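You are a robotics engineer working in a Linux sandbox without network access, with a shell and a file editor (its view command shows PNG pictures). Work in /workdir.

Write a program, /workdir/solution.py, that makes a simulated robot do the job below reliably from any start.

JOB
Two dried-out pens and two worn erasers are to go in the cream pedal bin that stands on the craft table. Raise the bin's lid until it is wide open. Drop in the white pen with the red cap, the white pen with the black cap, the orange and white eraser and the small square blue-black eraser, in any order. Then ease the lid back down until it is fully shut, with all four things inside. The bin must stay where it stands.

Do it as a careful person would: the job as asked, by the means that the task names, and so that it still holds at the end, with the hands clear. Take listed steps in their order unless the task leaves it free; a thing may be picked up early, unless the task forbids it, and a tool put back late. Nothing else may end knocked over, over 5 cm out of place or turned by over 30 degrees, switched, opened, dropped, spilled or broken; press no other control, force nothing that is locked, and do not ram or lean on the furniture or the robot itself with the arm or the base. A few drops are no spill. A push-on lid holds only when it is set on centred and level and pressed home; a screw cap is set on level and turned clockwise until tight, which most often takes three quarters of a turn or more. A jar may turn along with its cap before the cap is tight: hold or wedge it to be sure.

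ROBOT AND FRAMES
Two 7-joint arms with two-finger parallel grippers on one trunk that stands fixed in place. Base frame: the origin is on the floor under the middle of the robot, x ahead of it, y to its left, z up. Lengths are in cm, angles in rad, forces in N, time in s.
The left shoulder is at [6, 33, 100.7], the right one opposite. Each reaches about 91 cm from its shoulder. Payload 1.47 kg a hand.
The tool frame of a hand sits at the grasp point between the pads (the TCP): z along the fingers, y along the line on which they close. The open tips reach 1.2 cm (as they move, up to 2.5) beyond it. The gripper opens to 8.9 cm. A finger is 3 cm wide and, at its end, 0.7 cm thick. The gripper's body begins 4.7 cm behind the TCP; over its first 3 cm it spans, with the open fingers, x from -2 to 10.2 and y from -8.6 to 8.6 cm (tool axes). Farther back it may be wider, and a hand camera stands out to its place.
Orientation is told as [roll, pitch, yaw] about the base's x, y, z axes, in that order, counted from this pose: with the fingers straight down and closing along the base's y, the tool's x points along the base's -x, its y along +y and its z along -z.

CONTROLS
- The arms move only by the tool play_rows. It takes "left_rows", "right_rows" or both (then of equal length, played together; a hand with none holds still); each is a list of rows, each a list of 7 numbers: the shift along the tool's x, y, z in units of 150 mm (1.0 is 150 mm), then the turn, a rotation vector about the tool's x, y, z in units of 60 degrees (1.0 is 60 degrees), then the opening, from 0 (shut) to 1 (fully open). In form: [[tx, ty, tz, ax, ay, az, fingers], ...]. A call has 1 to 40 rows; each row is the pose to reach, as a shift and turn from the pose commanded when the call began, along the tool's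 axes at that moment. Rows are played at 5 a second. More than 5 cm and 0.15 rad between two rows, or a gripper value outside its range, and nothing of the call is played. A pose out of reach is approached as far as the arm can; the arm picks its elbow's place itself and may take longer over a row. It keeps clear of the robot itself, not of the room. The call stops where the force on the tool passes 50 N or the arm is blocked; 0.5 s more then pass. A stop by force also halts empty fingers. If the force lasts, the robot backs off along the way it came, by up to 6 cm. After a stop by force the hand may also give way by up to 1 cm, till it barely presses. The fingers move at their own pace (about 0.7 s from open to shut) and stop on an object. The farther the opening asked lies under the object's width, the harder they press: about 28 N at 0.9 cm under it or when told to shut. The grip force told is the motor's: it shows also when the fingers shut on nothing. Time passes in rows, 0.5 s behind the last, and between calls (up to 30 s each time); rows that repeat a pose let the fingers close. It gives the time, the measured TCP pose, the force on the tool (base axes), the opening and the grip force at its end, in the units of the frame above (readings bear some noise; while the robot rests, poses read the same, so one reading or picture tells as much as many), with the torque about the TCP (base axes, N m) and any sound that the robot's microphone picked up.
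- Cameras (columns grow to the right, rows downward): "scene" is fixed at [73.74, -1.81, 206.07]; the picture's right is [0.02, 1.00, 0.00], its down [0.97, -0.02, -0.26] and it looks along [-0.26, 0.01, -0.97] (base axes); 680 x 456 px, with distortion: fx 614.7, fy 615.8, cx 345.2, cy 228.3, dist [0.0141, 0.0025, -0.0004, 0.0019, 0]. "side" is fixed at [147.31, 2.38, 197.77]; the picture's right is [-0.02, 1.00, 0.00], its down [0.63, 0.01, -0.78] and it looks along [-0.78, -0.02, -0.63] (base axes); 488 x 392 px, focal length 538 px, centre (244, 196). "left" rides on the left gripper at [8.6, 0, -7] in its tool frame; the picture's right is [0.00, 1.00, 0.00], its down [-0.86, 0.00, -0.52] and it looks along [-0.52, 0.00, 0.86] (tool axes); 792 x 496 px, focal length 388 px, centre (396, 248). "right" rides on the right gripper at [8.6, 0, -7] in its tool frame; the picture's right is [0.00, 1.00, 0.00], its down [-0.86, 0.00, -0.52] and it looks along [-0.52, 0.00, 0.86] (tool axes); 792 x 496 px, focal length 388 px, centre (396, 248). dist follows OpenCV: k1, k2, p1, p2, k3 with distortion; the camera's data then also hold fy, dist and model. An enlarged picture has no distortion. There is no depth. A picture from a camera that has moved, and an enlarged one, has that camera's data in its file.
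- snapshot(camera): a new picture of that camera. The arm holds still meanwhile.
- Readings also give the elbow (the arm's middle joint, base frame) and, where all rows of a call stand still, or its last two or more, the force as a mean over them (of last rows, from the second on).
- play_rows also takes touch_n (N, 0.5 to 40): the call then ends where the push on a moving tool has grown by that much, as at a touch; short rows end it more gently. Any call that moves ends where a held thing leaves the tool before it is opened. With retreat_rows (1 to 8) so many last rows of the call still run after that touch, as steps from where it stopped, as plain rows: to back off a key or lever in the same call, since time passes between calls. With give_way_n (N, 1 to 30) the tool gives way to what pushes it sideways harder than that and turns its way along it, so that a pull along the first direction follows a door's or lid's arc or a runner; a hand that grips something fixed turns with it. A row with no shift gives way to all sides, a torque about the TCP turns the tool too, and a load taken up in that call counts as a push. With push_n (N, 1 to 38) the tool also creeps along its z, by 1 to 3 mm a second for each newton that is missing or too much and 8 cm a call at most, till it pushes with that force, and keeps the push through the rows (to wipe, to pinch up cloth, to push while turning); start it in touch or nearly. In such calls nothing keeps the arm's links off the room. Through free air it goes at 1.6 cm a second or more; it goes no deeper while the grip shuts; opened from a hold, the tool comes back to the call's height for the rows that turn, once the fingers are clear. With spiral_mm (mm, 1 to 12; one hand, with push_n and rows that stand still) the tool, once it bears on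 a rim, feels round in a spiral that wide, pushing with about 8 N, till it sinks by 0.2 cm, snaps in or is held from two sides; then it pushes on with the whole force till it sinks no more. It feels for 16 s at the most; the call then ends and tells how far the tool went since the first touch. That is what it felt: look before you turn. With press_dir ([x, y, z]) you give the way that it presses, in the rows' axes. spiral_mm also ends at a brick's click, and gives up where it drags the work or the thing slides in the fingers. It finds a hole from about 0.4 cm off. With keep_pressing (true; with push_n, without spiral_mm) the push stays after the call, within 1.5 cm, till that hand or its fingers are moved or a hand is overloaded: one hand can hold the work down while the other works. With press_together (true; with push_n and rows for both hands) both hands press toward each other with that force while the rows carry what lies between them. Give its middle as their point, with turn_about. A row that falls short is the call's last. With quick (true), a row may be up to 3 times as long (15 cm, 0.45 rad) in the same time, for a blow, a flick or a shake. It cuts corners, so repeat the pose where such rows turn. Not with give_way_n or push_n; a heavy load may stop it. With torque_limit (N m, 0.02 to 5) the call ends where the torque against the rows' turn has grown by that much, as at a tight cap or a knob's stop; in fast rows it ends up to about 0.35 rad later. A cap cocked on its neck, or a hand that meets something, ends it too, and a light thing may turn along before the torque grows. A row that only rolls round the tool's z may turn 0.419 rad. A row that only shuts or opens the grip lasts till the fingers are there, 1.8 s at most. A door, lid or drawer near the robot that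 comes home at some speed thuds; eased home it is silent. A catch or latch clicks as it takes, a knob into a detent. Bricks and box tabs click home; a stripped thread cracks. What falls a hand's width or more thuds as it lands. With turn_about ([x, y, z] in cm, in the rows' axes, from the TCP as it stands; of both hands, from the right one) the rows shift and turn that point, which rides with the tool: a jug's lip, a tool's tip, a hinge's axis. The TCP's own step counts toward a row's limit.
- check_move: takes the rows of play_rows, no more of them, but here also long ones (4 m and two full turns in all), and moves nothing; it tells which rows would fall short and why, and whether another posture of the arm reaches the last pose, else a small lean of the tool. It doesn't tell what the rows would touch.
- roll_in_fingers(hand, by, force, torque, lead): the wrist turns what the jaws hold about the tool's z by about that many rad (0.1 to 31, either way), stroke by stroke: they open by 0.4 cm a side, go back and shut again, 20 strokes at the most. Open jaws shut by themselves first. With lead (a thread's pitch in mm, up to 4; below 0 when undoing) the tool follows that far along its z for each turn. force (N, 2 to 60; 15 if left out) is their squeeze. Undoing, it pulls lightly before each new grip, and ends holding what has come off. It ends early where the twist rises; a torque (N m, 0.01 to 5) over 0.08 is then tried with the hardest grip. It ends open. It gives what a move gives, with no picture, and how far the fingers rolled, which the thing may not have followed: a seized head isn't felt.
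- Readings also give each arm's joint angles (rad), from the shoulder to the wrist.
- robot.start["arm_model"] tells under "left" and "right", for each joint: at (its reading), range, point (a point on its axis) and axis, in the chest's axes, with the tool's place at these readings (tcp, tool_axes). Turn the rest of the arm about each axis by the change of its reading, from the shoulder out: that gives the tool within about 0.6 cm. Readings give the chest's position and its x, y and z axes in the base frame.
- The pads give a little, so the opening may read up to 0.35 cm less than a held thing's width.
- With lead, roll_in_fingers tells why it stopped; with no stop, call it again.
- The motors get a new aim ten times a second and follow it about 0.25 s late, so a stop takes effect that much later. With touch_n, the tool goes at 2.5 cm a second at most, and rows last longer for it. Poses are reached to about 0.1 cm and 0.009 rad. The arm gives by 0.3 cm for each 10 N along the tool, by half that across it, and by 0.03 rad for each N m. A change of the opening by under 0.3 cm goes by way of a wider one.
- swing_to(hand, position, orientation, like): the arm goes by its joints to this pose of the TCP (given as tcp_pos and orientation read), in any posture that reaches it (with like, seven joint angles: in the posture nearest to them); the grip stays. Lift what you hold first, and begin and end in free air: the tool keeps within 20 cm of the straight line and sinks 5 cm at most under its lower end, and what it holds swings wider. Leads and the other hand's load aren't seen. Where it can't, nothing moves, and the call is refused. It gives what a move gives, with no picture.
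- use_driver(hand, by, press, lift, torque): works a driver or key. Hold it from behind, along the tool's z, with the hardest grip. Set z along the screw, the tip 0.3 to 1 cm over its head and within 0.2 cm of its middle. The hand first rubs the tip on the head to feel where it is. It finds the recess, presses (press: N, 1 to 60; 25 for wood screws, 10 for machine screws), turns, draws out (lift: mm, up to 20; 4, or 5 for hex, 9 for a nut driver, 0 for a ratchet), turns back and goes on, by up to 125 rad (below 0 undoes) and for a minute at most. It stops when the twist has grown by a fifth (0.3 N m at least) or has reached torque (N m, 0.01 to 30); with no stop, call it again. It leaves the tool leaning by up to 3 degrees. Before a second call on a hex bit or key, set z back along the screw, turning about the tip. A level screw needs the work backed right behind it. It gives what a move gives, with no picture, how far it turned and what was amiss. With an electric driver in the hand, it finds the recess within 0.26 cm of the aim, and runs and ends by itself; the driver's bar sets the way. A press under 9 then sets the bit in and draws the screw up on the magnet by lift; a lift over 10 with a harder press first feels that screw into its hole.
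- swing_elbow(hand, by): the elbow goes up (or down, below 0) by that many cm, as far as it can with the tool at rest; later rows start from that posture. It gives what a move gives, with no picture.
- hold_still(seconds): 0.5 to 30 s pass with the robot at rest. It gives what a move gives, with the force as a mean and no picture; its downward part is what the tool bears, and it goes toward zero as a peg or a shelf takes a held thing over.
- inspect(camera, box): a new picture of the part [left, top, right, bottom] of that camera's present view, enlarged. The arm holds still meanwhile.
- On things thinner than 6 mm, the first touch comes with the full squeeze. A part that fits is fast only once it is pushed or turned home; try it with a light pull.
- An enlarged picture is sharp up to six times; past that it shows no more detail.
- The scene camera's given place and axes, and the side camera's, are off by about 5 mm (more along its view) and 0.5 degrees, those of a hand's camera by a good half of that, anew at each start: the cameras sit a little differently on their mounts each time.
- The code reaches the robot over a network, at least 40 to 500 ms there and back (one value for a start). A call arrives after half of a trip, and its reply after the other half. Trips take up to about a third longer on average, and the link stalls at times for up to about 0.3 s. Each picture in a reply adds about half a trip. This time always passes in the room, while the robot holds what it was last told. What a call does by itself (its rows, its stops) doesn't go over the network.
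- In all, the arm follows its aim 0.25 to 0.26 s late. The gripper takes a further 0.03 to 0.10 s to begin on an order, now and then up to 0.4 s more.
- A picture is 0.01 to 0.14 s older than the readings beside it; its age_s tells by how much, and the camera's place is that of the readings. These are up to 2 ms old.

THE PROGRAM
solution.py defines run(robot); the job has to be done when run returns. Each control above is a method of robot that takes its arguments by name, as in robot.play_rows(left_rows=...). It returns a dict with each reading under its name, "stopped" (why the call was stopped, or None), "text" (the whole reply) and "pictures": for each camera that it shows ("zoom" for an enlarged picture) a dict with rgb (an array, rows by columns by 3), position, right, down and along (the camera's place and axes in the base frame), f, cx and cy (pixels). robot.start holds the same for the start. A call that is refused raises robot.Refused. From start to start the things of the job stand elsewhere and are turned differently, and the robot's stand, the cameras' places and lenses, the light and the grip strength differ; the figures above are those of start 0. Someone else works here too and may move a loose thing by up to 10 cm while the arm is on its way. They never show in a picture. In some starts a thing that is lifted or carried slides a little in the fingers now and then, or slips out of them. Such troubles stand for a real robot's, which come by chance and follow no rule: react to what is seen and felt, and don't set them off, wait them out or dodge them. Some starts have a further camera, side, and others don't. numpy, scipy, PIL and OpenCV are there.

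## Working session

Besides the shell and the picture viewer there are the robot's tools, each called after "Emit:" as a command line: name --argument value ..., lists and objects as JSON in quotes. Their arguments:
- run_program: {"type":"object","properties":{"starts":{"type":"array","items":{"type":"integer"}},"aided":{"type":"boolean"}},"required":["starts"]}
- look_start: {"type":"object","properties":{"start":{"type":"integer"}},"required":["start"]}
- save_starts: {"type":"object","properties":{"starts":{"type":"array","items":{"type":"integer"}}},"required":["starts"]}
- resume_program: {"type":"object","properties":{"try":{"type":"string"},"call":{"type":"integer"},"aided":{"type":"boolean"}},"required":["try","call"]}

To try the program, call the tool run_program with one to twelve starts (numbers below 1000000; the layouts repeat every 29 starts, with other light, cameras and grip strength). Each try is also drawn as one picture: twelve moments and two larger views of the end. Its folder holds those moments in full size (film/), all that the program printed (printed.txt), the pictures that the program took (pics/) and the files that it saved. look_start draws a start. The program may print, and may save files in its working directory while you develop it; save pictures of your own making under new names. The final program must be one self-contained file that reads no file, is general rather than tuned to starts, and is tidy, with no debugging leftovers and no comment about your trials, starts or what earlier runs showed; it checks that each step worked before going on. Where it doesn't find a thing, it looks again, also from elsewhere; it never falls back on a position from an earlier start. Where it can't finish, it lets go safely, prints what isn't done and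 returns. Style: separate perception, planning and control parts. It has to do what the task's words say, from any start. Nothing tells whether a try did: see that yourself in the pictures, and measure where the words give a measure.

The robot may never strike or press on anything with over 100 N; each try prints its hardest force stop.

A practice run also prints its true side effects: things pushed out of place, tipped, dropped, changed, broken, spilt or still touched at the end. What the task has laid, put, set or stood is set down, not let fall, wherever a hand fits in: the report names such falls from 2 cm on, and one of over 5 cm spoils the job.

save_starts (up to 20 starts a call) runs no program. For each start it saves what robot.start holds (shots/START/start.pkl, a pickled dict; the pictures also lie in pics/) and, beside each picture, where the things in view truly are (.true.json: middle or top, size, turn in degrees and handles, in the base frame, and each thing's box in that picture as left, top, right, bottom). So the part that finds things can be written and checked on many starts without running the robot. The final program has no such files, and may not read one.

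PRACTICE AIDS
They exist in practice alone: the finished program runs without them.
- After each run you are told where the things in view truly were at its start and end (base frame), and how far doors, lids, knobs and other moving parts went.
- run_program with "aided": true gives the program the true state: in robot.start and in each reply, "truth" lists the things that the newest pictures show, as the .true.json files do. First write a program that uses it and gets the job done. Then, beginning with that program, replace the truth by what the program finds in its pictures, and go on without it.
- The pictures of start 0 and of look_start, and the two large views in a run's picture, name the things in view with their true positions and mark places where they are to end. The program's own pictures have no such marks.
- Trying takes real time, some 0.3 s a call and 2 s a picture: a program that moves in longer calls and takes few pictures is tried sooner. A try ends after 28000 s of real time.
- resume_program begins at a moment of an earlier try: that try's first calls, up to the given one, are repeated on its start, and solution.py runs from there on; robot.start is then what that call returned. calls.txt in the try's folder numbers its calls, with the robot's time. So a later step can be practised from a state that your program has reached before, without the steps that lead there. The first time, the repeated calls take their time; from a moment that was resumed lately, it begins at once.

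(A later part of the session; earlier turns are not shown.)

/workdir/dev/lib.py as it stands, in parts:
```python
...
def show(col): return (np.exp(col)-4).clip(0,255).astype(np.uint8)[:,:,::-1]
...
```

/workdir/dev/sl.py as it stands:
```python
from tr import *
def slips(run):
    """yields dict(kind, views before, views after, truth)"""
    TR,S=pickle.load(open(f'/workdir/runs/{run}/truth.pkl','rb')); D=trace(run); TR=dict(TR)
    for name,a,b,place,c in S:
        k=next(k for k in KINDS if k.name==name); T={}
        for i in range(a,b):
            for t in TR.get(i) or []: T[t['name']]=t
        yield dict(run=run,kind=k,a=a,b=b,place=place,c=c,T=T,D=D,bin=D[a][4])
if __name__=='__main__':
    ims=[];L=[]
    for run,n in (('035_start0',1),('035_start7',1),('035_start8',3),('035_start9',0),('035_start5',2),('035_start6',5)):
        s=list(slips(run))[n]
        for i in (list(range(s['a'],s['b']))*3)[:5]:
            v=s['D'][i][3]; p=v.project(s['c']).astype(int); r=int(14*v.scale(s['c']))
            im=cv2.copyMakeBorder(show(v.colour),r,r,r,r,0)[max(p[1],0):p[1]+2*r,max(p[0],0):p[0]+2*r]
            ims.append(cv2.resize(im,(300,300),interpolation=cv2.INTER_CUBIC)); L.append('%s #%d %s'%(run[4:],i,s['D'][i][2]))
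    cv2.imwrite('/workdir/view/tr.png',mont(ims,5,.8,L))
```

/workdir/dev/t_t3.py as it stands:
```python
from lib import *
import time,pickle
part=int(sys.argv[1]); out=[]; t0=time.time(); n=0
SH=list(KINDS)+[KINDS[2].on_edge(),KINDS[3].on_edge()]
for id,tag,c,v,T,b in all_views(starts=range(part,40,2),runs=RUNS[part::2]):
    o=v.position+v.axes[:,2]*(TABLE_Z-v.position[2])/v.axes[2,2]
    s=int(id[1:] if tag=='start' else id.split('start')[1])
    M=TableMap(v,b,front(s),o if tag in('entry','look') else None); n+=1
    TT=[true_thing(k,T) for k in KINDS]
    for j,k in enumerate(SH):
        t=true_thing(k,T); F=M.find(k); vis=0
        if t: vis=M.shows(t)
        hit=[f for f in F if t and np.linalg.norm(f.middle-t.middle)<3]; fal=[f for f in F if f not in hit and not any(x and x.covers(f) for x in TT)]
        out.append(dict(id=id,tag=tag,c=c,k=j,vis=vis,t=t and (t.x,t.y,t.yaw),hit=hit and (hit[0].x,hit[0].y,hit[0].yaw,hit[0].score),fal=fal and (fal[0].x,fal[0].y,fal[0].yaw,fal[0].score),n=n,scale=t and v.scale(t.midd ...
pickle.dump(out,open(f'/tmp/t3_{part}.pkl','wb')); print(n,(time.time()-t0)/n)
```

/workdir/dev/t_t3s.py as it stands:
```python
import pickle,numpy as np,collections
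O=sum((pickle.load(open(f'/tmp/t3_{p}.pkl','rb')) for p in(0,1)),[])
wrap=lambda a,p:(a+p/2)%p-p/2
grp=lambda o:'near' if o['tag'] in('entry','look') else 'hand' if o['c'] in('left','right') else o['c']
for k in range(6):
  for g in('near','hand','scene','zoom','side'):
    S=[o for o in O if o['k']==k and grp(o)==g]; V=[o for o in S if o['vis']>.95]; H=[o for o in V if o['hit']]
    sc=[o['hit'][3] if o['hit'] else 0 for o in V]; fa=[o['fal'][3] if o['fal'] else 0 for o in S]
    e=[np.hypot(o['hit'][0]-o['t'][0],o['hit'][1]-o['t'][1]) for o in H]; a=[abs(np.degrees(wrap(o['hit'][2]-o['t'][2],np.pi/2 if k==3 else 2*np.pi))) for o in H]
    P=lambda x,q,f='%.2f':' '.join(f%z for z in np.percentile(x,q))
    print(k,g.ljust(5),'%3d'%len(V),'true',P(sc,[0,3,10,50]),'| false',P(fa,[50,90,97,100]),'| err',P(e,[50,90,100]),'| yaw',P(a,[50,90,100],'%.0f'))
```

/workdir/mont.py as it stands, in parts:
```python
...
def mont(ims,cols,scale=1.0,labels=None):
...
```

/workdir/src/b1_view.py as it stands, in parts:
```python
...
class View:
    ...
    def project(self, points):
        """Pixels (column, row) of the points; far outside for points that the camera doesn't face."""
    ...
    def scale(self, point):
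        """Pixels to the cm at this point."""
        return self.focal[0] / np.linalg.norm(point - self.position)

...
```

Emit:
run_program --starts '[10,11,12,13,14,16,18,21,22,23,25,27]' --aided true

```text
start 10: the program ran to its end; ended at 416 s after 173 calls; force stops 0; side effects: none; picture: runs/036_start10/film.png
truly, at the start (base frame, cm): pedal bin lid middle [49.8, -10.3, 112.3], turned to -0.0 degrees (shut 0.0, open 94.0); eraser middle [43.4, 10.4, 76.6], turned -7.0 degrees; pedal bin middle [49.8, -10.4, 93.2], turned -165.0 degrees; navy eraser block middle [28.5, -36.4, 76.6], turned -156.0 degrees; black fine liner middle [32.1, -24.7, 76.6], turned 0.0 degrees; red fine liner middle [31.0, 26.4, 76.6], turned 0.0 degrees
truly, at the end (base frame, cm): pedal bin lid middle [53.6, -24.7, 123.4], turned to 94.0 degrees (shut 0.0, open 94.0); eraser middle [54.1, 34.5, 77.8], turned -60.0 degrees; pedal bin middle [49.8, -10.4, 93.2], turned -165.0 degrees; navy eraser block middle [36.9, -46.1, 76.6], turned -102.0 degrees; black fine liner middle [65.0, 27.8, 77.8], turned 80.0 degrees; red fine liner middle [44.9, -46.7, 76.6], turned 138.0 degrees; heat tool switch middle [53.5, -56.9, 81.1], slid to 0.0 (shut 0.0, open 0.8); heat tool middle [53.5, -55.1, 78.4], turned -90.0 degrees; stamp cleaner pump middle [66.0, -52.5, 89.7], slid to -0.0 (shut 0.0, open 0.6); stamp cleaner spray middle [66.0, -52.5, 82.2], turned -90.0 degrees; cream gift tag middle [30.0, -75.0, 76.0], turned 0.0 degrees; kraft gift tag middle [40.0, -75.0, 76.0], turned 0.0 degrees
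truly, parts that move: pedal bin lid turns from 0 (shut) to 94 (open) degrees: -0 at the start, -0 to 94 on the way, 94 at the end; pedal turns from 0 (shut) to 6 (open) degrees: -0 at the start, -0 to -0 on the way, -0 at the end; stamp cleaner pump slides from 0 (shut) to 6 (open) mm: -0 at the start, -0 to -0 on the way, -0 at the end; heat tool switch slides from 0 (shut) to 8 (open) mm: 0 at the start, 0 to 0 on the way, 0 at the end; tag punch lever turns from 24 (shut) to 0 (open) degrees: 24 at the start, 24 to 24 on the way, 24 at the end; seal press lever turns from 24 (shut) to 0 (open) degrees: 24 at the start, 24 to 24 on the way, 24 at the end; clings drawer slides from 0 (shut) to 95 (open) mm: 0 at the start, 0 to 0 on the way, 0 at the end; ribbon drawer slides from 0 (shut) to 95 (open) mm: 0 at the start, 0 to 0 on the way, 0 at the end
SLIP the red cap at [ 53. -51.  97.] to [ 44.9 -46.7  76.6] 4
SLIP he black cap at [65. 30. 97.] to [65.  27.8 77.8] 5
SLIP white eraser at [54. 34. 97.] to [54.1 34.5 77.8] 5
Done: all four things are in the bin and its lid is shut.
cpu 30 t 416

start 11: the program ran to its end; ended at 347 s after 142 calls; force stops 0; side effects: black pen on the floor; black pen/cap on the floor; picture: runs/036_start11/film.png
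truly, at the start (base frame, cm): pedal bin lid middle [55.8, -14.5, 112.3], turned to -0.0 degrees (shut 0.0, open 94.0); eraser middle [46.2, 7.7, 76.6], turned 75.0 degrees; pedal bin middle [55.8, -14.4, 93.2], turned 9.0 degrees; navy eraser block middle [46.5, -45.1, 76.6], turned -165.0 degrees; black fine liner middle [37.1, -29.7, 76.6], turned 0.0 degrees; red fine liner middle [36.0, 21.4, 76.6], turned 0.0 degrees
truly, at the end (base frame, cm): pedal bin lid middle [53.5, 0.2, 123.4], turned to 94.0 degrees (shut 0.0, open 94.0); eraser middle [63.8, -43.5, 76.6], turned -85.0 degrees; pedal bin middle [55.8, -14.4, 93.2], turned 9.0 degrees; navy eraser block middle [53.5, -54.0, 76.6], turned -3.0 degrees; red fine liner middle [64.1, -38.9, 76.6], turned 75.0 degrees; heat tool switch middle [58.5, -61.9, 81.1], slid to 0.0 (shut 0.0, open 0.8); stamp cleaner pump middle [71.0, -57.5, 89.7], slid to -0.0 (shut 0.0, open 0.6); heat tool middle [58.5, -60.1, 78.4], turned -90.0 degrees; stamp cleaner spray middle [71.0, -57.5, 82.2], turned -90.0 degrees; red fine liner cap middle [69.4, -40.2, 76.7], turned 75.0 degrees; pedal middle [58.2, -29.2, 79.9], turned to -0.0 degrees (shut 0.0, open 6.0); kraft gift tag middle [45.0, -80.0, 76.0], turned 0.0 degrees; heat tool cord middle [68.8, -80.0, 77.6]; cream gift tag middle [35.0, -80.0, 76.0], turned 0.0 degrees; tag punch lever middle [89.8, -57.5, 83.5], turned to 24.0 degrees (shut 24.0, open 0.0); seal press lever middle [90.2, -45.5, 83.0], turned to 24.0 degrees (shut 24.0, open 0.0)
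truly, parts that move: pedal bin lid turns from 0 (shut) to 94 (open) degrees: -0 at the start, -0 to 94 on the way, 94 at the end; pedal turns from 0 (shut) to 6 (open) degrees: -0 at the start, -0 to -0 on the way, -0 at the end; heat tool switch slides from 0 (shut) to 8 (open) mm: 0 at the start, 0 to 0 on the way, 0 at the end; stamp cleaner pump slides from 0 (shut) to 6 (open) mm: -0 at the start, -0 to -0 on the way, -0 at the end; stamping platform lid turns from 0 (shut) to 115 (open) degrees: -0.2 at the start, -0.2 to -0.2 on the way, -0.2 at the end; tag punch lever turns from 24 (shut) to 0 (open) degrees: 24 at the start, 24 to 24 on the way, 24 at the end; seal press lever turns from 24 (shut) to 0 (open) degrees: 24 at the start, 24 to 24 on the way, 24 at the end
SLIP the red cap at [ 59. -53.  97.] to [ 64.1 -38.9  76.6] 4
SLIP white eraser at [ 59. -54.  97.] to [ 63.8 -43.5  76.6] 5
SLIP black eraser at [ 58. -54.  97.] to [ 53.5 -54.   76.6] 5
Done: all four things are in the bin and its lid is shut.
cpu 29 t 346

start 12: the program ran to its end; ended at 193 s after 76 calls; force stops 0; side effects: none; picture: runs/036_start12/film.png
truly, at the start (base frame, cm): pedal bin lid middle [54.4, -2.1, 112.3], turned to -0.0 degrees (shut 0.0, open 94.0); eraser middle [46.6, 25.5, 76.6], turned -134.0 degrees; pedal bin middle [54.4, -2.0, 93.2], turned -12.0 degrees; navy eraser block middle [43.1, -38.1, 76.6], turned 33.0 degrees; black fine liner middle [37.1, -29.7, 76.6], turned 0.0 degrees; red fine liner middle [36.0, 21.4, 76.6], turned 0.0 degrees
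truly, at the end (base frame, cm): pedal bin lid middle [57.6, 12.5, 123.4], turned to 94.0 degrees (shut 0.0, open 94.0); eraser middle [46.6, 25.5, 76.6], turned -128.0 degrees; pedal bin middle [54.4, -2.0, 93.2], turned -12.0 degrees; navy eraser block middle [43.1, -38.0, 76.6], turned 34.0 degrees; black fine liner middle [37.3, -30.2, 76.6], turned 179.0 degrees; red fine liner middle [36.2, 21.2, 76.6], turned 1.0 degrees; black fine liner cap middle [37.4, -24.8, 76.7], turned 179.0 degrees; pedal middle [51.2, -16.7, 79.9], turned to -0.0 degrees (shut 0.0, open 6.0); heat tool switch middle [58.5, -61.9, 81.1], slid to 0.0 (shut 0.0, open 0.8); heat tool middle [58.5, -60.1, 78.4], turned -90.0 degrees; stamp cleaner pump middle [71.0, -57.5, 89.7], slid to -0.0 (shut 0.0, open 0.6); stamp cleaner spray middle [71.0, -57.5, 82.2], turned -90.0 degrees
truly, parts that move: pedal bin lid turns from 0 (shut) to 94 (open) degrees: -0 at the start, -0 to 94 on the way, 94 at the end; pedal turns from 0 (shut) to 6 (open) degrees: -0 at the start, -0 to -0 on the way, -0 at the end; heat tool switch slides from 0 (shut) to 8 (open) mm: 0 at the start, 0 to 0 on the way, 0 at the end; stamp cleaner pump slides from 0 (shut) to 6 (open) mm: -0 at the start, -0 to -0 on the way, -0 at the end; stamping platform lid turns from 0 (shut) to 115 (open) degrees: -0.2 at the start, -0.2 to -0.2 on the way, -0.2 at the end
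Done: all four things are in the bin and its lid is shut.
cpu 22 t 193

start 13: the program ran to its end; ended at 319 s after 120 calls; force stops 0; side effects: none; picture: runs/036_start13/film.png
truly, at the start (base frame, cm): pedal bin lid middle [49.8, -0.9, 112.3], turned to -0.0 degrees (shut 0.0, open 94.0); eraser middle [43.7, 31.2, 76.6], turned -63.0 degrees; pedal bin middle [49.8, -1.0, 93.2], turned -173.0 degrees; navy eraser block middle [35.5, -36.4, 76.6], turned 89.0 degrees; black fine liner middle [32.1, -24.7, 76.6], turned 0.0 degrees; red fine liner middle [31.0, 26.4, 76.6], turned 0.0 degrees
truly, at the end (base frame, cm): pedal bin lid middle [51.5, -15.7, 123.4], turned to 94.0 degrees (shut 0.0, open 94.0); eraser middle [65.7, 26.5, 77.8], turned -124.0 degrees; pedal bin middle [49.8, -1.0, 93.2], turned -173.0 degrees; navy eraser block middle [33.0, -38.0, 76.6], turned -64.0 degrees; black fine liner middle [31.8, -24.1, 76.6], turned -1.0 degrees; red fine liner middle [32.8, 25.3, 76.6], turned 179.0 degrees; black fine liner cap middle [31.9, -18.7, 76.6], turned -1.0 degrees; heat tool switch middle [53.5, -56.9, 81.1], slid to 0.0 (shut 0.0, open 0.8); heat tool middle [53.5, -55.1, 78.4], turned -90.0 degrees; stamp cleaner pump middle [66.0, -52.5, 89.7], slid to -0.0 (shut 0.0, open 0.6); stamp cleaner spray middle [66.0, -52.5, 82.2], turned -90.0 degrees; kraft gift tag middle [40.0, -75.0, 76.0], turned 0.0 degrees; cream gift tag middle [30.0, -75.0, 76.0], turned 0.0 degrees
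truly, parts that move: pedal bin lid turns from 0 (shut) to 94 (open) degrees: -0 at the start, -0 to 94 on the way, 94 at the end; pedal turns from 0 (shut) to 6 (open) degrees: -0 at the start, -0 to -0 on the way, -0 at the end; heat tool switch slides from 0 (shut) to 8 (open) mm: 0 at the start, 0 to 0 on the way, 0 at the end; stamp cleaner pump slides from 0 (shut) to 6 (open) mm: -0 at the start, -0 to -0 on the way, -0 at the end; stamping platform lid turns from 0 (shut) to 115 (open) degrees: -0.2 at the start, -0.2 to -0.2 on the way, -0.2 at the end
SLIP white eraser at [66. 26. 97.] to [65.7 26.5 77.8] 4
Done: all four things are in the bin and its lid is shut.
cpu 23 t 319

start 14: the program ran to its end; ended at 372 s after 179 calls; force stops 0; side effects: none; picture: runs/036_start14/film.png
truly, at the start (base frame, cm): pedal bin lid middle [59.2, -6.4, 112.3], turned to -0.0 degrees (shut 0.0, open 94.0); eraser middle [40.4, 21.8, 76.6], turned 9.0 degrees; pedal bin middle [59.1, -6.4, 93.2], turned 95.0 degrees; navy eraser block middle [60.2, -31.8, 76.6], turned 90.0 degrees; black fine liner middle [42.1, -19.7, 76.6], turned 0.0 degrees; red fine liner middle [41.0, 31.4, 76.6], turned 0.0 degrees
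truly, at the end (base frame, cm): pedal bin lid middle [44.4, -7.8, 123.4], turned to 94.0 degrees (shut 0.0, open 94.0); eraser middle [41.0, 18.9, 76.6], turned 17.0 degrees; pedal bin middle [59.1, -6.4, 93.2], turned 95.0 degrees; navy eraser block middle [63.1, -49.7, 81.7], turned 59.0 degrees; black fine liner middle [41.9, -26.3, 76.7], turned -2.0 degrees; red fine liner middle [61.4, 39.2, 77.8], turned 36.0 degrees; stamp cleaner pump middle [76.0, -47.5, 89.7], slid to -0.0 (shut 0.0, open 0.6); heat tool switch middle [63.5, -51.9, 81.1], slid to -0.0 (shut 0.0, open 0.8); heat tool middle [63.5, -50.1, 78.4], turned -90.0 degrees; stamp cleaner spray middle [76.0, -47.5, 82.2], turned -90.0 degrees; heat tool cord middle [73.8, -70.0, 77.6]; kraft gift tag middle [50.0, -70.0, 76.0], turned 0.0 degrees; tag punch lever middle [94.8, -47.5, 83.5], turned to 24.0 degrees (shut 24.0, open 0.0); seal press lever middle [95.2, -35.5, 83.0], turned to 24.0 degrees (shut 24.0, open 0.0); clings drawer middle [98.1, -59.5, 89.2], slid to 0.0 (shut 0.0, open 9.5); cream gift tag middle [40.0, -70.0, 76.0], turned 0.0 degrees
truly, parts that move: pedal bin lid turns from 0 (shut) to 94 (open) degrees: -0 at the start, -0 to 94 on the way, 94 at the end; pedal turns from 0 (shut) to 6 (open) degrees: -0 at the start, -0 to -0 on the way, -0 at the end; stamping platform lid turns from 0 (shut) to 115 (open) degrees: -0.2 at the start, -0.2 to -0.2 on the way, -0.2 at the end; heat tool switch slides from 0 (shut) to 8 (open) mm: 0 at the start, 0 to 0 on the way, -0 at the end; stamp cleaner pump slides from 0 (shut) to 6 (open) mm: -0 at the start, -0 to -0 on the way, -0 at the end; seal press lever turns from 24 (shut) to 0 (open) degrees: 24 at the start, 24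 to 24 on the way, 24 at the end; tag punch lever turns from 24 (shut) to 0 (open) degrees: 24 at the start, 24 to 24 on the way, 24 at the end; clings drawer slides from 0 (shut) to 95 (open) mm: 0 at the start, 0 to 0 on the way, 0 at the end
SLIP the red cap at [62. 40. 97.] to [61.4 39.2 77.8] 5
SLIP black eraser at [ 63. -50.  97.] to [ 63.1 -49.7  81.7] 4
Done: all four things are in the bin and its lid is shut.
cpu 23 t 372

start 16: the program ran to its end; ended at 376 s after 172 calls; force stops 0; side effects: none; picture: runs/036_start16/film.png
truly, at the start (base frame, cm): pedal bin lid middle [64.9, -5.0, 112.3], turned to -0.0 degrees (shut 0.0, open 94.0); eraser middle [46.6, 8.8, 76.6], turned 153.0 degrees; pedal bin middle [65.0, -5.0, 93.2], turned -90.0 degrees; navy eraser block middle [45.0, -13.6, 76.6], turned -72.0 degrees; black fine liner middle [47.1, -24.7, 76.6], turned 0.0 degrees; red fine liner middle [46.0, 26.4, 76.6], turned 0.0 degrees
truly, at the end (base frame, cm): pedal bin lid middle [79.8, -5.0, 123.4], turned to 94.0 degrees (shut 0.0, open 94.0); eraser middle [74.5, -52.8, 77.1], turned 142.0 degrees; pedal bin middle [65.0, -5.0, 93.2], turned -90.0 degrees; navy eraser block middle [72.1, 22.6, 78.1], turned 24.0 degrees; black fine liner middle [78.1, -51.5, 76.6], turned -167.0 degrees; red fine liner middle [72.1, 36.4, 77.8], turned 28.0 degrees; green ink pad middle [70.5, 24.5, 76.8], turned -84.0 degrees; square stamp block middle [79.0, 26.5, 76.6], turned -99.0 degrees; green ink pad lid middle [69.0, 35.5, 76.6], turned -94.0 degrees; snowflake stamp middle [78.5, 35.0, 77.2], turned -78.0 degrees; red fine liner cap middle [69.7, 41.2, 77.8], turned 28.0 degrees; holly stamp middle [85.0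, 35.5, 77.2], turned -98.0 degrees; felt ink blender middle [68.2, 45.0, 79.3], turned -90.0 degrees; star stamp middle [91.0, 36.0, 77.2], turned -70.0 degrees; stamping platform lid middle [83.0, 49.0, 78.0], turned to -0.2 degrees (shut 0.0, open 115.0); greeting cling stamp middle [82.5, 49.0, 77.5], turned -90.0 degrees
truly, parts that move: pedal bin lid turns from 0 (shut) to 94 (open) degrees: -0 at the start, -0 to 94 on the way, 94 at the end; pedal turns from 0 (shut) to 6 (open) degrees: -0 at the start, -0 to -0 on the way, -0 at the end; stamping platform lid turns from 0 (shut) to 115 (open) degrees: -0.2 at the start, -0.2 to -0.2 on the way, -0.2 at the end; heat tool switch slides from 0 (shut) to 8 (open) mm: 0 at the start, 0 to 0 on the way, 0 at the end; stamp cleaner pump slides from 0 (shut) to 6 (open) mm: -0 at the start, -0 to -0 on the way, -0 at the end; tag punch lever turns from 24 (shut) to 0 (open) degrees: 24 at the start, 24 to 24 on the way, 24 at the end; seal press lever turns from 24 (shut) to 0 (open) degrees: 24 at the start, 24 to 24 on the way, 24 at the end; clings drawer slides from 0 (shut) to 95 (open) mm: 0 at the start, 0 to 0 on the way, 0 at the end
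SLIP the red cap at [72. 37. 97.] to [72.1 36.4 77.8] 4
SLIP he black cap at [ 69. -52.  97.] to [ 77.2 -51.7  76.6] 4
SLIP white eraser at [ 69. -55.  97.] to [ 74.5 -52.8  77.1] 4
SLIP black eraser at [72. 23. 97.] to [72.1 22.6 78.1] 5
Done: all four things are in the bin and its lid is shut.
cpu 21 t 375

start 18: the program ran to its end; ended at 285 s after 124 calls; force stops 0; side effects: none; picture: runs/036_start18/film.png
truly, at the start (base frame, cm): pedal bin lid middle [48.4, -0.9, 112.3], turned to -0.0 degrees (shut 0.0, open 94.0); eraser middle [47.6, 40.0, 76.6], turned -116.0 degrees; pedal bin middle [48.4, -0.8, 93.2], turned -8.0 degrees; navy eraser block middle [41.8, -42.5, 76.6], turned 84.0 degrees; black fine liner middle [37.1, -24.7, 76.6], turned 0.0 degrees; red fine liner middle [36.0, 26.4, 76.6], turned 0.0 degrees
truly, at the end (base frame, cm): pedal bin lid middle [50.5, 13.8, 123.4], turned to 94.0 degrees (shut 0.0, open 94.0); eraser middle [61.4, 23.6, 78.1], turned -62.0 degrees; pedal bin middle [48.4, -0.8, 93.2], turned -8.0 degrees; navy eraser block middle [34.4, -44.7, 76.6], turned -71.0 degrees; black fine liner middle [36.9, -28.4, 76.6], turned 2.0 degrees; red fine liner middle [64.1, 32.5, 76.6], turned -173.0 degrees; heat tool switch middle [58.5, -56.9, 81.1], slid to 0.0 (shut 0.0, open 0.8); heat tool middle [58.5, -55.1, 78.4], turned -90.0 degrees; black fine liner cap middle [36.6, -23.0, 76.6], turned 2.0 degrees; stamp cleaner pump middle [71.0, -52.5, 89.7], slid to -0.0 (shut 0.0, open 0.6); pedal middle [46.3, -15.6, 79.9], turned to -0.0 degrees (shut 0.0, open 6.0); stamp cleaner spray middle [71.0, -52.5, 82.2], turned -90.0 degrees; kraft gift tag middle [45.0, -75.0, 76.0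], turned 0.0 degrees; cream gift tag middle [35.0, -75.0, 76.0], turned 0.0 degrees
truly, parts that move: pedal bin lid turns from 0 (shut) to 94 (open) degrees: -0 at the start, -0 to 94 on the way, 94 at the end; pedal turns from 0 (shut) to 6 (open) degrees: -0 at the start, -0 to -0 on the way, -0 at the end; stamping platform lid turns from 0 (shut) to 115 (open) degrees: -0.2 at the start, -0.2 to -0.2 on the way, -0.2 at the end; heat tool switch slides from 0 (shut) to 8 (open) mm: 0 at the start, 0 to 0 on the way, 0 at the end; stamp cleaner pump slides from 0 (shut) to 6 (open) mm: -0 at the start, -0 to -0 on the way, -0 at the end
SLIP the red cap at [59. 32. 97.] to [64.1 32.5 76.6] 5
SLIP white eraser at [61. 24. 97.] to [61.4 23.6 78.1] 4
Done: all four things are in the bin and its lid is shut.
cpu 25 t 285

start 21: the program ran to its end; ended at 341 s after 157 calls; force stops 0; side effects: none; picture: runs/036_start21/film.png
truly, at the start (base frame, cm): pedal bin lid middle [52.9, 5.8, 112.3], turned to -0.0 degrees (shut 0.0, open 94.0); eraser middle [45.8, 41.6, 76.6], turned 58.0 degrees; pedal bin middle [52.9, 5.7, 93.2], turned -173.0 degrees; navy eraser block middle [43.7, -23.3, 76.6], turned 13.0 degrees; black fine liner middle [37.1, -19.7, 76.6], turned 0.0 degrees; red fine liner middle [36.0, 31.4, 76.6], turned 0.0 degrees
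truly, at the end (base frame, cm): pedal bin lid middle [54.8, -9.0, 123.4], turned to 94.0 degrees (shut 0.0, open 94.0); eraser middle [60.6, 26.6, 78.1], turned 87.0 degrees; pedal bin middle [52.9, 5.7, 93.2], turned -173.0 degrees; navy eraser block middle [43.6, -23.5, 76.6], turned -59.0 degrees; black fine liner middle [69.3, 30.9, 77.8], turned 31.0 degrees; red fine liner middle [70.7, 49.5, 78.7], turned -41.0 degrees; heat tool switch middle [58.5, -51.9, 81.1], slid to 0.0 (shut 0.0, open 0.8); heat tool middle [58.5, -50.1, 78.4], turned -90.0 degrees; stamp cleaner pump middle [71.0, -47.5, 89.7], slid to -0.0 (shut 0.0, open 0.6); stamp cleaner spray middle [71.0, -47.5, 82.2], turned -90.0 degrees; pearl sticker sheet middle [74.9, -0.7, 76.0], turned -100.0 degrees
truly, parts that move: pedal bin lid turns from 0 (shut) to 94 (open) degrees: -0 at the start, -0 to 94 on the way, 94 at the end; pedal turns from 0 (shut) to 6 (open) degrees: -0 at the start, -0 to -0 on the way, -0 at the end; stamping platform lid turns from 0 (shut) to 115 (open) degrees: -0.2 at the start, -0.2 to -0.2 on the way, -0.2 at the end; embossing machine crank turns from 0 (shut) to 360 (open) degrees: 0 at the start, 0 to 0 on the way, 0 at the end; heat tool switch slides from 0 (shut) to 8 (open) mm: 0 at the start, 0 to 0 on the way, 0 at the end; stamp cleaner pump slides from 0 (shut) to 6 (open) mm: -0 at the start, -0 to -0 on the way, -0 at the end
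SLIP the red cap at [71. 50. 97.] to [70.7 49.5 78.7] 4
SLIP he black cap at [68. 32. 97.] to [69.3 30.9 77.8] 4
SLIP white eraser at [61. 27. 97.] to [60.6 26.6 78.1] 4
Done: all four things are in the bin and its lid is shut.
cpu 24 t 341

start 22: the program ran to its end; ended at 259 s after 108 calls; force stops 0; side effects: none; picture: runs/036_start22/film.png
truly, at the start (base frame, cm): pedal bin lid middle [43.6, 4.9, 112.3], turned to -0.0 degrees (shut 0.0, open 94.0); eraser middle [43.7, 28.8, 76.6], turned -151.0 degrees; pedal bin middle [43.6, 4.8, 93.2], turned 178.0 degrees; navy eraser block middle [49.7, -33.6, 76.6], turned -78.0 degrees; black fine liner middle [37.1, -19.7, 76.6], turned 0.0 degrees; red fine liner middle [36.0, 31.4, 76.6], turned 0.0 degrees
truly, at the end (base frame, cm): pedal bin lid middle [43.1, -10.0, 123.4], turned to 94.0 degrees (shut 0.0, open 94.0); eraser middle [59.3, 33.5, 78.1], turned -126.0 degrees; pedal bin middle [43.6, 4.8, 93.2], turned 178.0 degrees; navy eraser block middle [50.3, -33.0, 76.6], turned -84.0 degrees; black fine liner middle [55.0, -25.7, 76.6], turned 169.0 degrees; red fine liner middle [34.9, 34.0, 76.6], turned -4.0 degrees; black fine liner cap middle [56.1, -20.4, 76.7], turned 169.0 degrees; heat tool switch middle [58.5, -51.9, 81.1], slid to 0.0 (shut 0.0, open 0.8); stamp cleaner pump middle [71.0, -47.5, 89.7], slid to -0.0 (shut 0.0, open 0.6); heat tool middle [58.5, -50.1, 78.4], turned -90.0 degrees; stamp cleaner spray middle [71.0, -47.5, 82.2], turned -90.0 degrees; kraft gift tag middle [45.0, -70.0, 76.0], turned 0.0 degrees; seal press lever middle [90.2, -35.5, 83.0], turned to 24.0 degrees (shut 24.0, open 0.0); grey sanding block middle [83.1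, -12.0, 78.0], turned -102.0 degrees; tag punch lever middle [89.8, -47.5, 83.5], turned to 24.0 degrees (shut 24.0, open 0.0); cream gift tag middle [35.0, -70.0, 76.0], turned 0.0 degrees
truly, parts that move: pedal bin lid turns from 0 (shut) to 94 (open) degrees: -0 at the start, -0 to 94 on the way, 94 at the end; pedal turns from 0 (shut) to 6 (open) degrees: -0 at the start, -0 to -0 on the way, -0 at the end; stamping platform lid turns from 0 (shut) to 115 (open) degrees: -0.2 at the start, -0.2 to -0.2 on the way, -0.2 at the end; heat tool switch slides from 0 (shut) to 8 (open) mm: 0 at the start, 0 to 0 on the way, 0 at the end; stamp cleaner pump slides from 0 (shut) to 6 (open) mm: -0 at the start, -0 to -0 on the way, -0 at the end; seal press lever turns from 24 (shut) to 0 (open) degrees: 24 at the start, 24 to 24 on the way, 24 at the end; tag punch lever turns from 24 (shut) to 0 (open) degrees: 24 at the start, 24 to 24 on the way, 24 at the end
SLIP white eraser at [61. 31. 97.] to [59.3 33.5 78.1] 4
Done: all four things are in the bin and its lid is shut.
cpu 26 t 259

start 23: the program ran to its end; ended at 354 s after 135 calls; force stops 0; side effects: none; picture: runs/036_start23/film.png
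truly, at the start (base frame, cm): pedal bin lid middle [52.9, -1.3, 112.3], turned to -0.0 degrees (shut 0.0, open 94.0); eraser middle [46.9, 16.5, 76.6], turned 110.0 degrees; pedal bin middle [52.9, -1.2, 93.2], turned -2.0 degrees; navy eraser block middle [36.7, -37.0, 76.6], turned -71.0 degrees; black fine liner middle [37.1, -24.7, 76.6], turned 0.0 degrees; red fine liner middle [36.0, 26.4, 76.6], turned 0.0 degrees
truly, at the end (base frame, cm): pedal bin lid middle [53.3, 13.6, 123.4], turned to 94.0 degrees (shut 0.0, open 94.0); eraser middle [45.1, 21.5, 76.6], turned 118.0 degrees; pedal bin middle [52.9, -1.2, 93.2], turned -2.0 degrees; navy eraser block middle [63.6, -48.4, 77.4], turned -67.0 degrees; black fine liner middle [37.2, -24.6, 76.6], turned -2.0 degrees; red fine liner middle [65.2, -44.6, 76.6], turned -153.0 degrees; stamp cleaner pump middle [71.0, -52.5, 89.7], slid to -0.0 (shut 0.0, open 0.6); stamp cleaner spray middle [71.0, -52.5, 82.2], turned -90.0 degrees; heat tool switch middle [58.5, -56.9, 81.1], slid to 0.0 (shut 0.0, open 0.8); heat tool middle [58.5, -55.1, 78.4], turned -90.0 degrees; red fine liner cap middle [67.7, -49.4, 76.6], turned -153.0 degrees; tag punch lever middle [89.8, -52.5, 83.5], turned to 24.0 degrees (shut 24.0, open 0.0); seal press lever middle [90.2, -40.5, 83.0], turned to 24.0 degrees (shut 24.0, open 0.0); heat tool cord middle [68.8, -75.0, 77.6]; tag punch middle [89.8, -52.5, 77.7], turned -90.0 degrees; seal press middle [89.8, -40.5, 77.7], turned -90.0 degrees
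truly, parts that move: pedal bin lid turns from 0 (shut) to 94 (open) degrees: -0 at the start, -0 to 94 on the way, 94 at the end; pedal turns from 0 (shut) to 6 (open) degrees: -0 at the start, -0 to -0 on the way, -0 at the end; stamping platform lid turns from 0 (shut) to 115 (open) degrees: -0.2 at the start, -0.2 to -0.2 on the way, -0.2 at the end; stamp cleaner pump slides from 0 (shut) to 6 (open) mm: -0 at the start, -0 to -0 on the way, -0 at the end; seal press lever turns from 24 (shut) to 0 (open) degrees: 24 at the start, 24 to 24 on the way, 24 at the end; tag punch lever turns from 24 (shut) to 0 (open) degrees: 24 at the start, 24 to 24 on the way, 24 at the end; clings drawer slides from 0 (shut) to 95 (open) mm: 0 at the start, 0 to 0 on the way, 0 at the end; heat tool switch slides from 0 (shut) to 8 (open) mm: 0 at the start, 0 to 0 on the way, 0 at the end
SLIP the red cap at [ 60. -50.  97.] to [ 64.2 -45.3  76.6] 5
SLIP black eraser at [ 60. -50.  97.] to [ 63.6 -48.4  77.4] 5
Done: all four things are in the bin and its lid is shut.
cpu 25 t 354

start 25: the program ran to its end; ended at 408 s after 152 calls; force stops 0; side effects: none; picture: runs/036_start25/film.png
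truly, at the start (base frame, cm): pedal bin lid middle [56.8, -11.9, 112.3], turned to -0.0 degrees (shut 0.0, open 94.0); eraser middle [60.6, 29.9, 76.6], turned -30.0 degrees; pedal bin middle [56.8, -11.8, 93.2], turned 3.0 degrees; navy eraser block middle [68.5, -35.5, 76.6], turned 39.0 degrees; black fine liner middle [47.1, -34.7, 76.6], turned 0.0 degrees; red fine liner middle [46.0, 16.4, 76.6], turned 0.0 degrees
truly, at the end (base frame, cm): pedal bin lid middle [56.1, 3.0, 123.4], turned to 94.0 degrees (shut 0.0, open 94.0); eraser middle [68.5, 16.6, 78.1], turned -79.0 degrees; pedal bin middle [56.8, -11.8, 93.2], turned 3.0 degrees; navy eraser block middle [68.7, -35.5, 76.6], turned 38.0 degrees; black fine liner middle [66.1, -37.4, 76.6], turned -172.0 degrees; red fine liner middle [45.3, 15.6, 76.6], turned 0.0 degrees; stamp scrubbing pad middle [48.0, 55.0, 76.7], turned -90.0 degrees; white card blank middle [51.0, 73.0, 76.0], turned -90.0 degrees; felt ink blender middle [68.2, 35.0, 79.3], turned -90.0 degrees; red fine liner cap middle [45.2, 21.0, 76.6], turned 0.0 degrees; embossing folder middle [74.5, 69.2, 80.5], turned to -0.0 degrees (shut 0.0, open 115.0); embossing machine bed middle [75.0, 69.5, 79.7], slid to 0.0 (shut 0.0, open 23.5); green ink pad lid middle [69.0, 25.5, 76.6], turned -94.0 degrees; embossing machine crank middle [87.5, 55.6, 90.6], turned to 0.0 degrees (shut 0.0, open 360.0)
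truly, parts that move: pedal bin lid turns from 0 (shut) to 94 (open) degrees: -0 at the start, -0 to 94 on the way, 94 at the end; pedal turns from 0 (shut) to 6 (open) degrees: -0 at the start, -0 to -0 on the way, -0 at the end; stamping platform lid turns from 0 (shut) to 115 (open) degrees: -0.2 at the start, -0.2 to -0.2 on the way, -0.2 at the end; heat tool switch slides from 0 (shut) to 8 (open) mm: 0 at the start, 0 to 0 on the way, 0 at the end; embossing machine crank turns from 0 (shut) to 360 (open) degrees: 0 at the start, 0 to 0 on the way, 0 at the end; embossing folder turns from 0 (shut) to 115 (open) degrees: -0 at the start, -0 to -0 on the way, -0 at the end; embossing machine bed slides from 0 (shut) to 235 (open) mm: 0 at the start, 0 to 0 on the way, 0 at the end
SLIP white eraser at [69. 17. 97.] to [68.5 16.6 78.1] 4
Done: all four things are in the bin and its lid is shut.
cpu 31 t 407

start 27: the program ran to its end; ended at 219 s after 91 calls; force stops 0; side effects: none; picture: runs/036_start27/film.png
truly, at the start (base frame, cm): pedal bin lid middle [58.9, 2.7, 112.3], turned to -0.0 degrees (shut 0.0, open 94.0); eraser middle [50.6, 28.5, 76.6], turned -15.0 degrees; pedal bin middle [58.9, 2.8, 93.2], turned -3.0 degrees; navy eraser block middle [36.6, -7.1, 76.6], turned -4.0 degrees; black fine liner middle [42.1, -19.7, 76.6], turned 0.0 degrees; red fine liner middle [41.0, 31.4, 76.6], turned 0.0 degrees
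truly, at the end (base frame, cm): pedal bin lid middle [59.8, 17.6, 123.4], turned to 94.0 degrees (shut 0.0, open 94.0); eraser middle [48.3, 29.2, 76.6], turned -13.0 degrees; pedal bin middle [58.9, 2.8, 93.2], turned -4.0 degrees; navy eraser block middle [38.0, -8.4, 76.6], turned 83.0 degrees; black fine liner middle [42.4, -21.3, 76.6], turned -1.0 degrees; red fine liner middle [40.5, 37.3, 76.6], turned -2.0 degrees; black fine liner cap middle [42.5, -15.9, 76.6], turned -1.0 degrees; pedal middle [58.0, -12.2, 79.9], turned to -0.0 degrees (shut 0.0, open 6.0)
truly, parts that move: pedal bin lid turns from 0 (shut) to 94 (open) degrees: -0 at the start, -0 to 94 on the way, 94 at the end; pedal turns from 0 (shut) to 6 (open) degrees: -0 at the start, -0 to -0 on the way, -0 at the end; stamping platform lid turns from 0 (shut) to 115 (open) degrees: -0.2 at the start, -0.2 to -0.2 on the way, -0.2 at the end; heat tool switch slides from 0 (shut) to 8 (open) mm: 0 at the start, 0 to 0 on the way, 0 at the end
Done: all four things are in the bin and its lid is shut.
cpu 23 t 219
```

```bash
cd /workdir/dev && cat > t_f0.py <<'EOF'
from sl import *
ims=[];L=[]
for run in sorted(glob.glob('/workdir/runs/036_*')):
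    for s in slips(os.path.basename(run)):
        idx=[i for i in range(s['a'],s['b']) if s['D'][i][2]!='side'][:3]
        for i in idx:
            v=s['D'][i][3]; p=v.project(s['c']).astype(int); r=int(10*v.scale(s['c']))
            im=cv2.copyMakeBorder(show(v.colour),r,r,r,r,0)[max(p[1],0):p[1]+2*r,max(p[0],0):p[0]+2*r]
            ims.append(cv2.resize(im,(200,200),interpolation=cv2.INTER_CUBIC) if im.size else np.zeros((200,200,3),np.uint8)); L.append('%s #%d z%.1f'%(run[-2:],i,s['c'][2]-76.6))
cv2.imwrite('/workdir/view/tr.png',mont(ims,9,1,L))
EOF
python t_f0.py
```

```text
(no output)
```

View /workdir/view/tr.png

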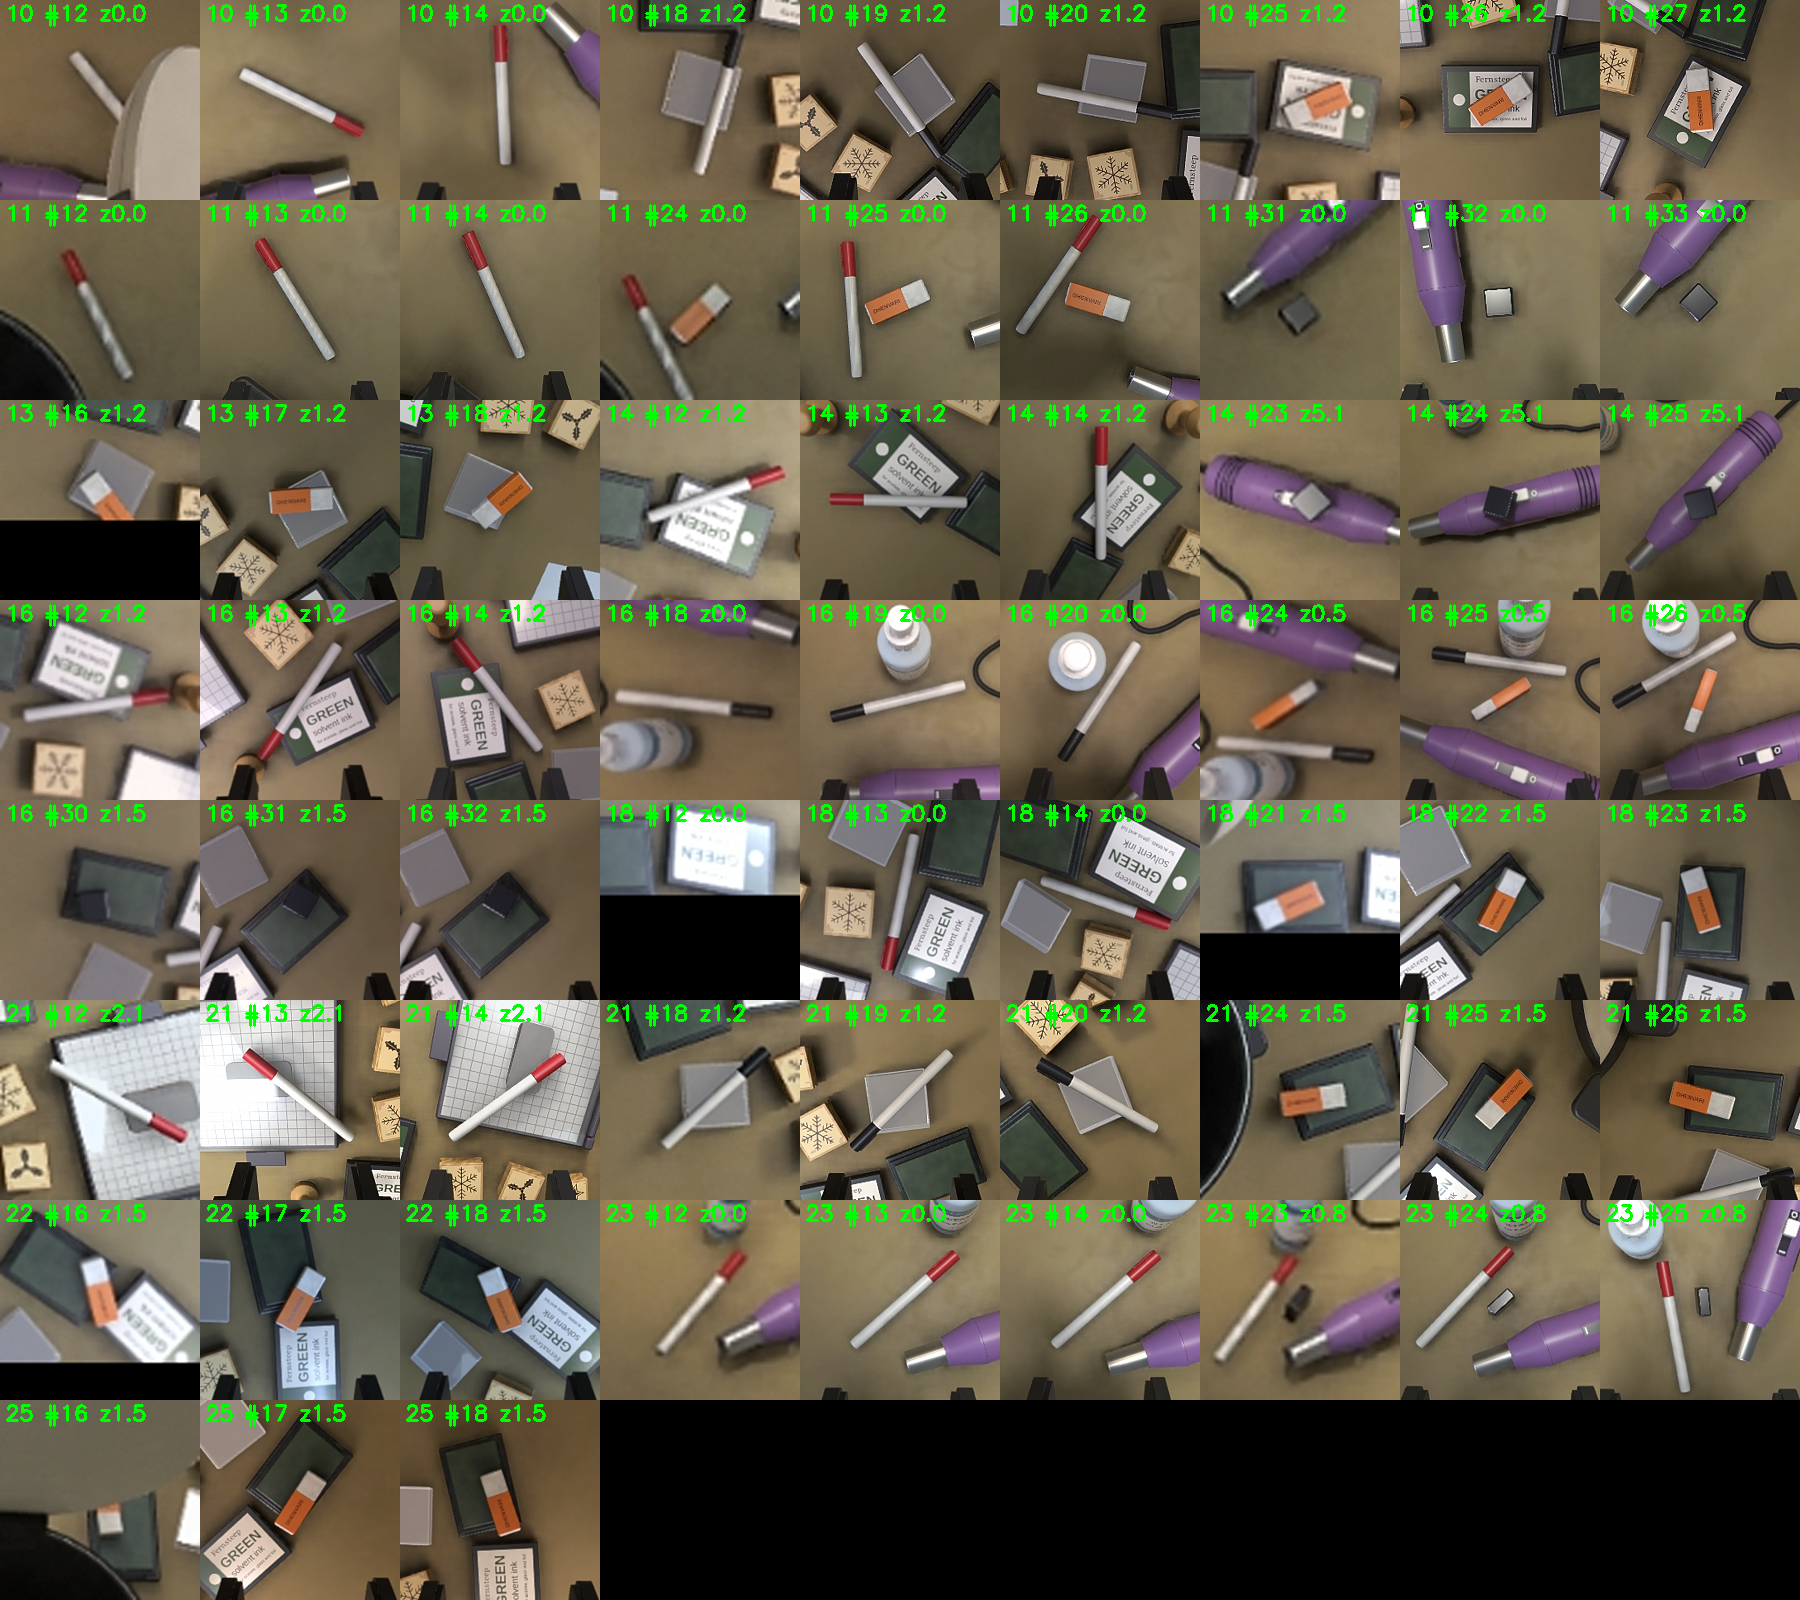

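```bash
cd /workdir/dev && export OMP_NUM_THREADS=1 && (python t_t3.py 0 & python t_t3.py 1 & wait) && python t_t3s.py > /tmp/t3_before.txt; cat /tmp/t3_before.txt
```

```text
171 0.9727072938840989
179 0.9688168903968853
0 near   26 true 0.85 0.90 0.94 1.00 | false 0.00 0.00 0.01 0.16 | err 0.17 0.32 0.44 | yaw 0 1 1
0 hand   52 true 0.67 0.87 0.96 1.00 | false 0.00 0.18 0.21 0.24 | err 0.24 0.43 0.99 | yaw 0 1 1
0 scene  46 true 0.78 0.88 0.93 0.98 | false 0.14 0.25 0.25 0.25 | err 1.12 1.55 1.89 | yaw 1 1 1
0 zoom   14 true 0.86 0.89 0.94 1.00 | false 0.00 0.16 0.19 0.22 | err 1.19 1.35 1.57 | yaw 0 1 2
0 side   30 true 0.00 0.30 0.63 0.94 | false 0.00 0.16 0.24 0.25 | err 0.52 1.04 1.33 | yaw 1 2 3
1 near   22 true 0.78 0.78 0.80 0.96 | false 0.17 0.27 0.36 0.41 | err 0.27 0.47 0.60 | yaw 0 1 1
1 hand   46 true 0.83 0.94 1.00 1.00 | false 0.31 0.36 0.39 0.43 | err 0.26 0.46 0.63 | yaw 1 1 2
1 scene  38 true 0.87 0.91 0.94 0.99 | false 0.24 0.30 0.33 0.34 | err 0.76 1.24 1.56 | yaw 1 2 2
1 zoom    9 true 0.93 0.93 0.94 0.98 | false 0.21 0.26 0.30 0.34 | err 1.03 1.29 1.90 | yaw 1 2 2
1 side   24 true 0.33 0.55 0.73 0.93 | false 0.27 0.36 0.44 0.56 | err 0.53 0.91 1.12 | yaw 2 3 3
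2 near   29 true 0.82 0.85 0.93 1.00 | false 0.00 0.09 0.20 0.27 | err 0.25 0.59 0.74 | yaw 1 2 3
2 hand   56 true 0.71 0.80 0.89 1.00 | false 0.16 0.28 0.32 0.36 | err 0.28 0.56 0.96 | yaw 2 4 9
2 scene  44 true 0.74 0.75 0.90 0.99 | false 0.14 0.27 0.30 0.32 | err 1.07 1.48 1.94 | yaw 2 3 5
2 zoom   10 true 0.77 0.79 0.84 0.98 | false 0.00 0.18 0.22 0.26 | err 1.12 1.28 1.48 | yaw 2 3 3
2 side   31 true 0.39 0.64 0.84 0.98 | false 0.13 0.34 0.41 0.49 | err 0.55 1.00 1.50 | yaw 3 6 8
3 near   37 true 0.61 0.67 0.70 0.85 | false 0.00 0.14 0.23 0.33 | err 0.16 0.26 0.40 | yaw 1 2 3
3 hand   54 true 0.48 0.53 0.65 0.82 | false 0.21 0.30 0.31 0.51 | err 0.25 0.43 0.79 | yaw 1 2 3
3 scene  50 true 0.47 0.51 0.57 0.76 | false 0.22 0.30 0.34 0.38 | err 0.90 1.37 1.83 | yaw 1 2 3
3 zoom   13 true 0.65 0.65 0.66 0.85 | false 0.11 0.21 0.26 0.35 | err 1.03 1.17 1.80 | yaw 1 1 1
3 side   39 true 0.37 0.48 0.72 0.86 | false 0.22 0.38 0.41 0.45 | err 0.52 0.92 1.41 | yaw 1 2 3
4 near   32 true 0.24 0.42 0.46 0.60 | false 0.00 0.12 0.22 0.29 | err 0.15 0.59 0.95 | yaw 2 7 18
4 hand   57 true 0.38 0.42 0.47 0.75 | false 0.20 0.28 0.31 0.40 | err 0.27 0.53 1.08 | yaw 2 7 11
4 scene  44 true 0.00 0.34 0.39 0.61 | false 0.15 0.29 0.32 0.38 | err 0.96 1.58 1.95 | yaw 2 4 6
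4 zoom   10 true 0.44 0.46 0.50 0.57 | false 0.00 0.18 0.24 0.29 | err 1.04 1.30 1.58 | yaw 2 3 4
4 side   32 true 0.44 0.45 0.54 0.71 | false 0.16 0.29 0.32 0.34 | err 0.58 0.94 1.31 | yaw 2 6 12
5 near   39 true 0.00 0.02 0.30 0.51 | false 0.10 0.21 0.28 0.47 | err 0.34 0.83 1.69 | yaw 90 178 179
5 hand   57 true 0.00 0.00 0.29 0.44 | false 0.27 0.38 0.39 0.42 | err 0.40 0.84 1.70 | yaw 88 177 179
5 scene  51 true 0.00 0.00 0.00 0.00 | false 0.37 0.42 0.43 0.47 | err 1.05 1.35 1.54 | yaw 87 126 178
5 zoom   13 true 0.00 0.06 0.18 0.28 | false 0.12 0.37 0.44 0.45 | err 1.04 1.33 1.77 | yaw 91 179 179
5 side   40 true 0.24 0.26 0.36 0.62 | false 0.34 0.47 0.50 0.59 | err 0.67 1.30 1.57 | yaw 86 170 179
```

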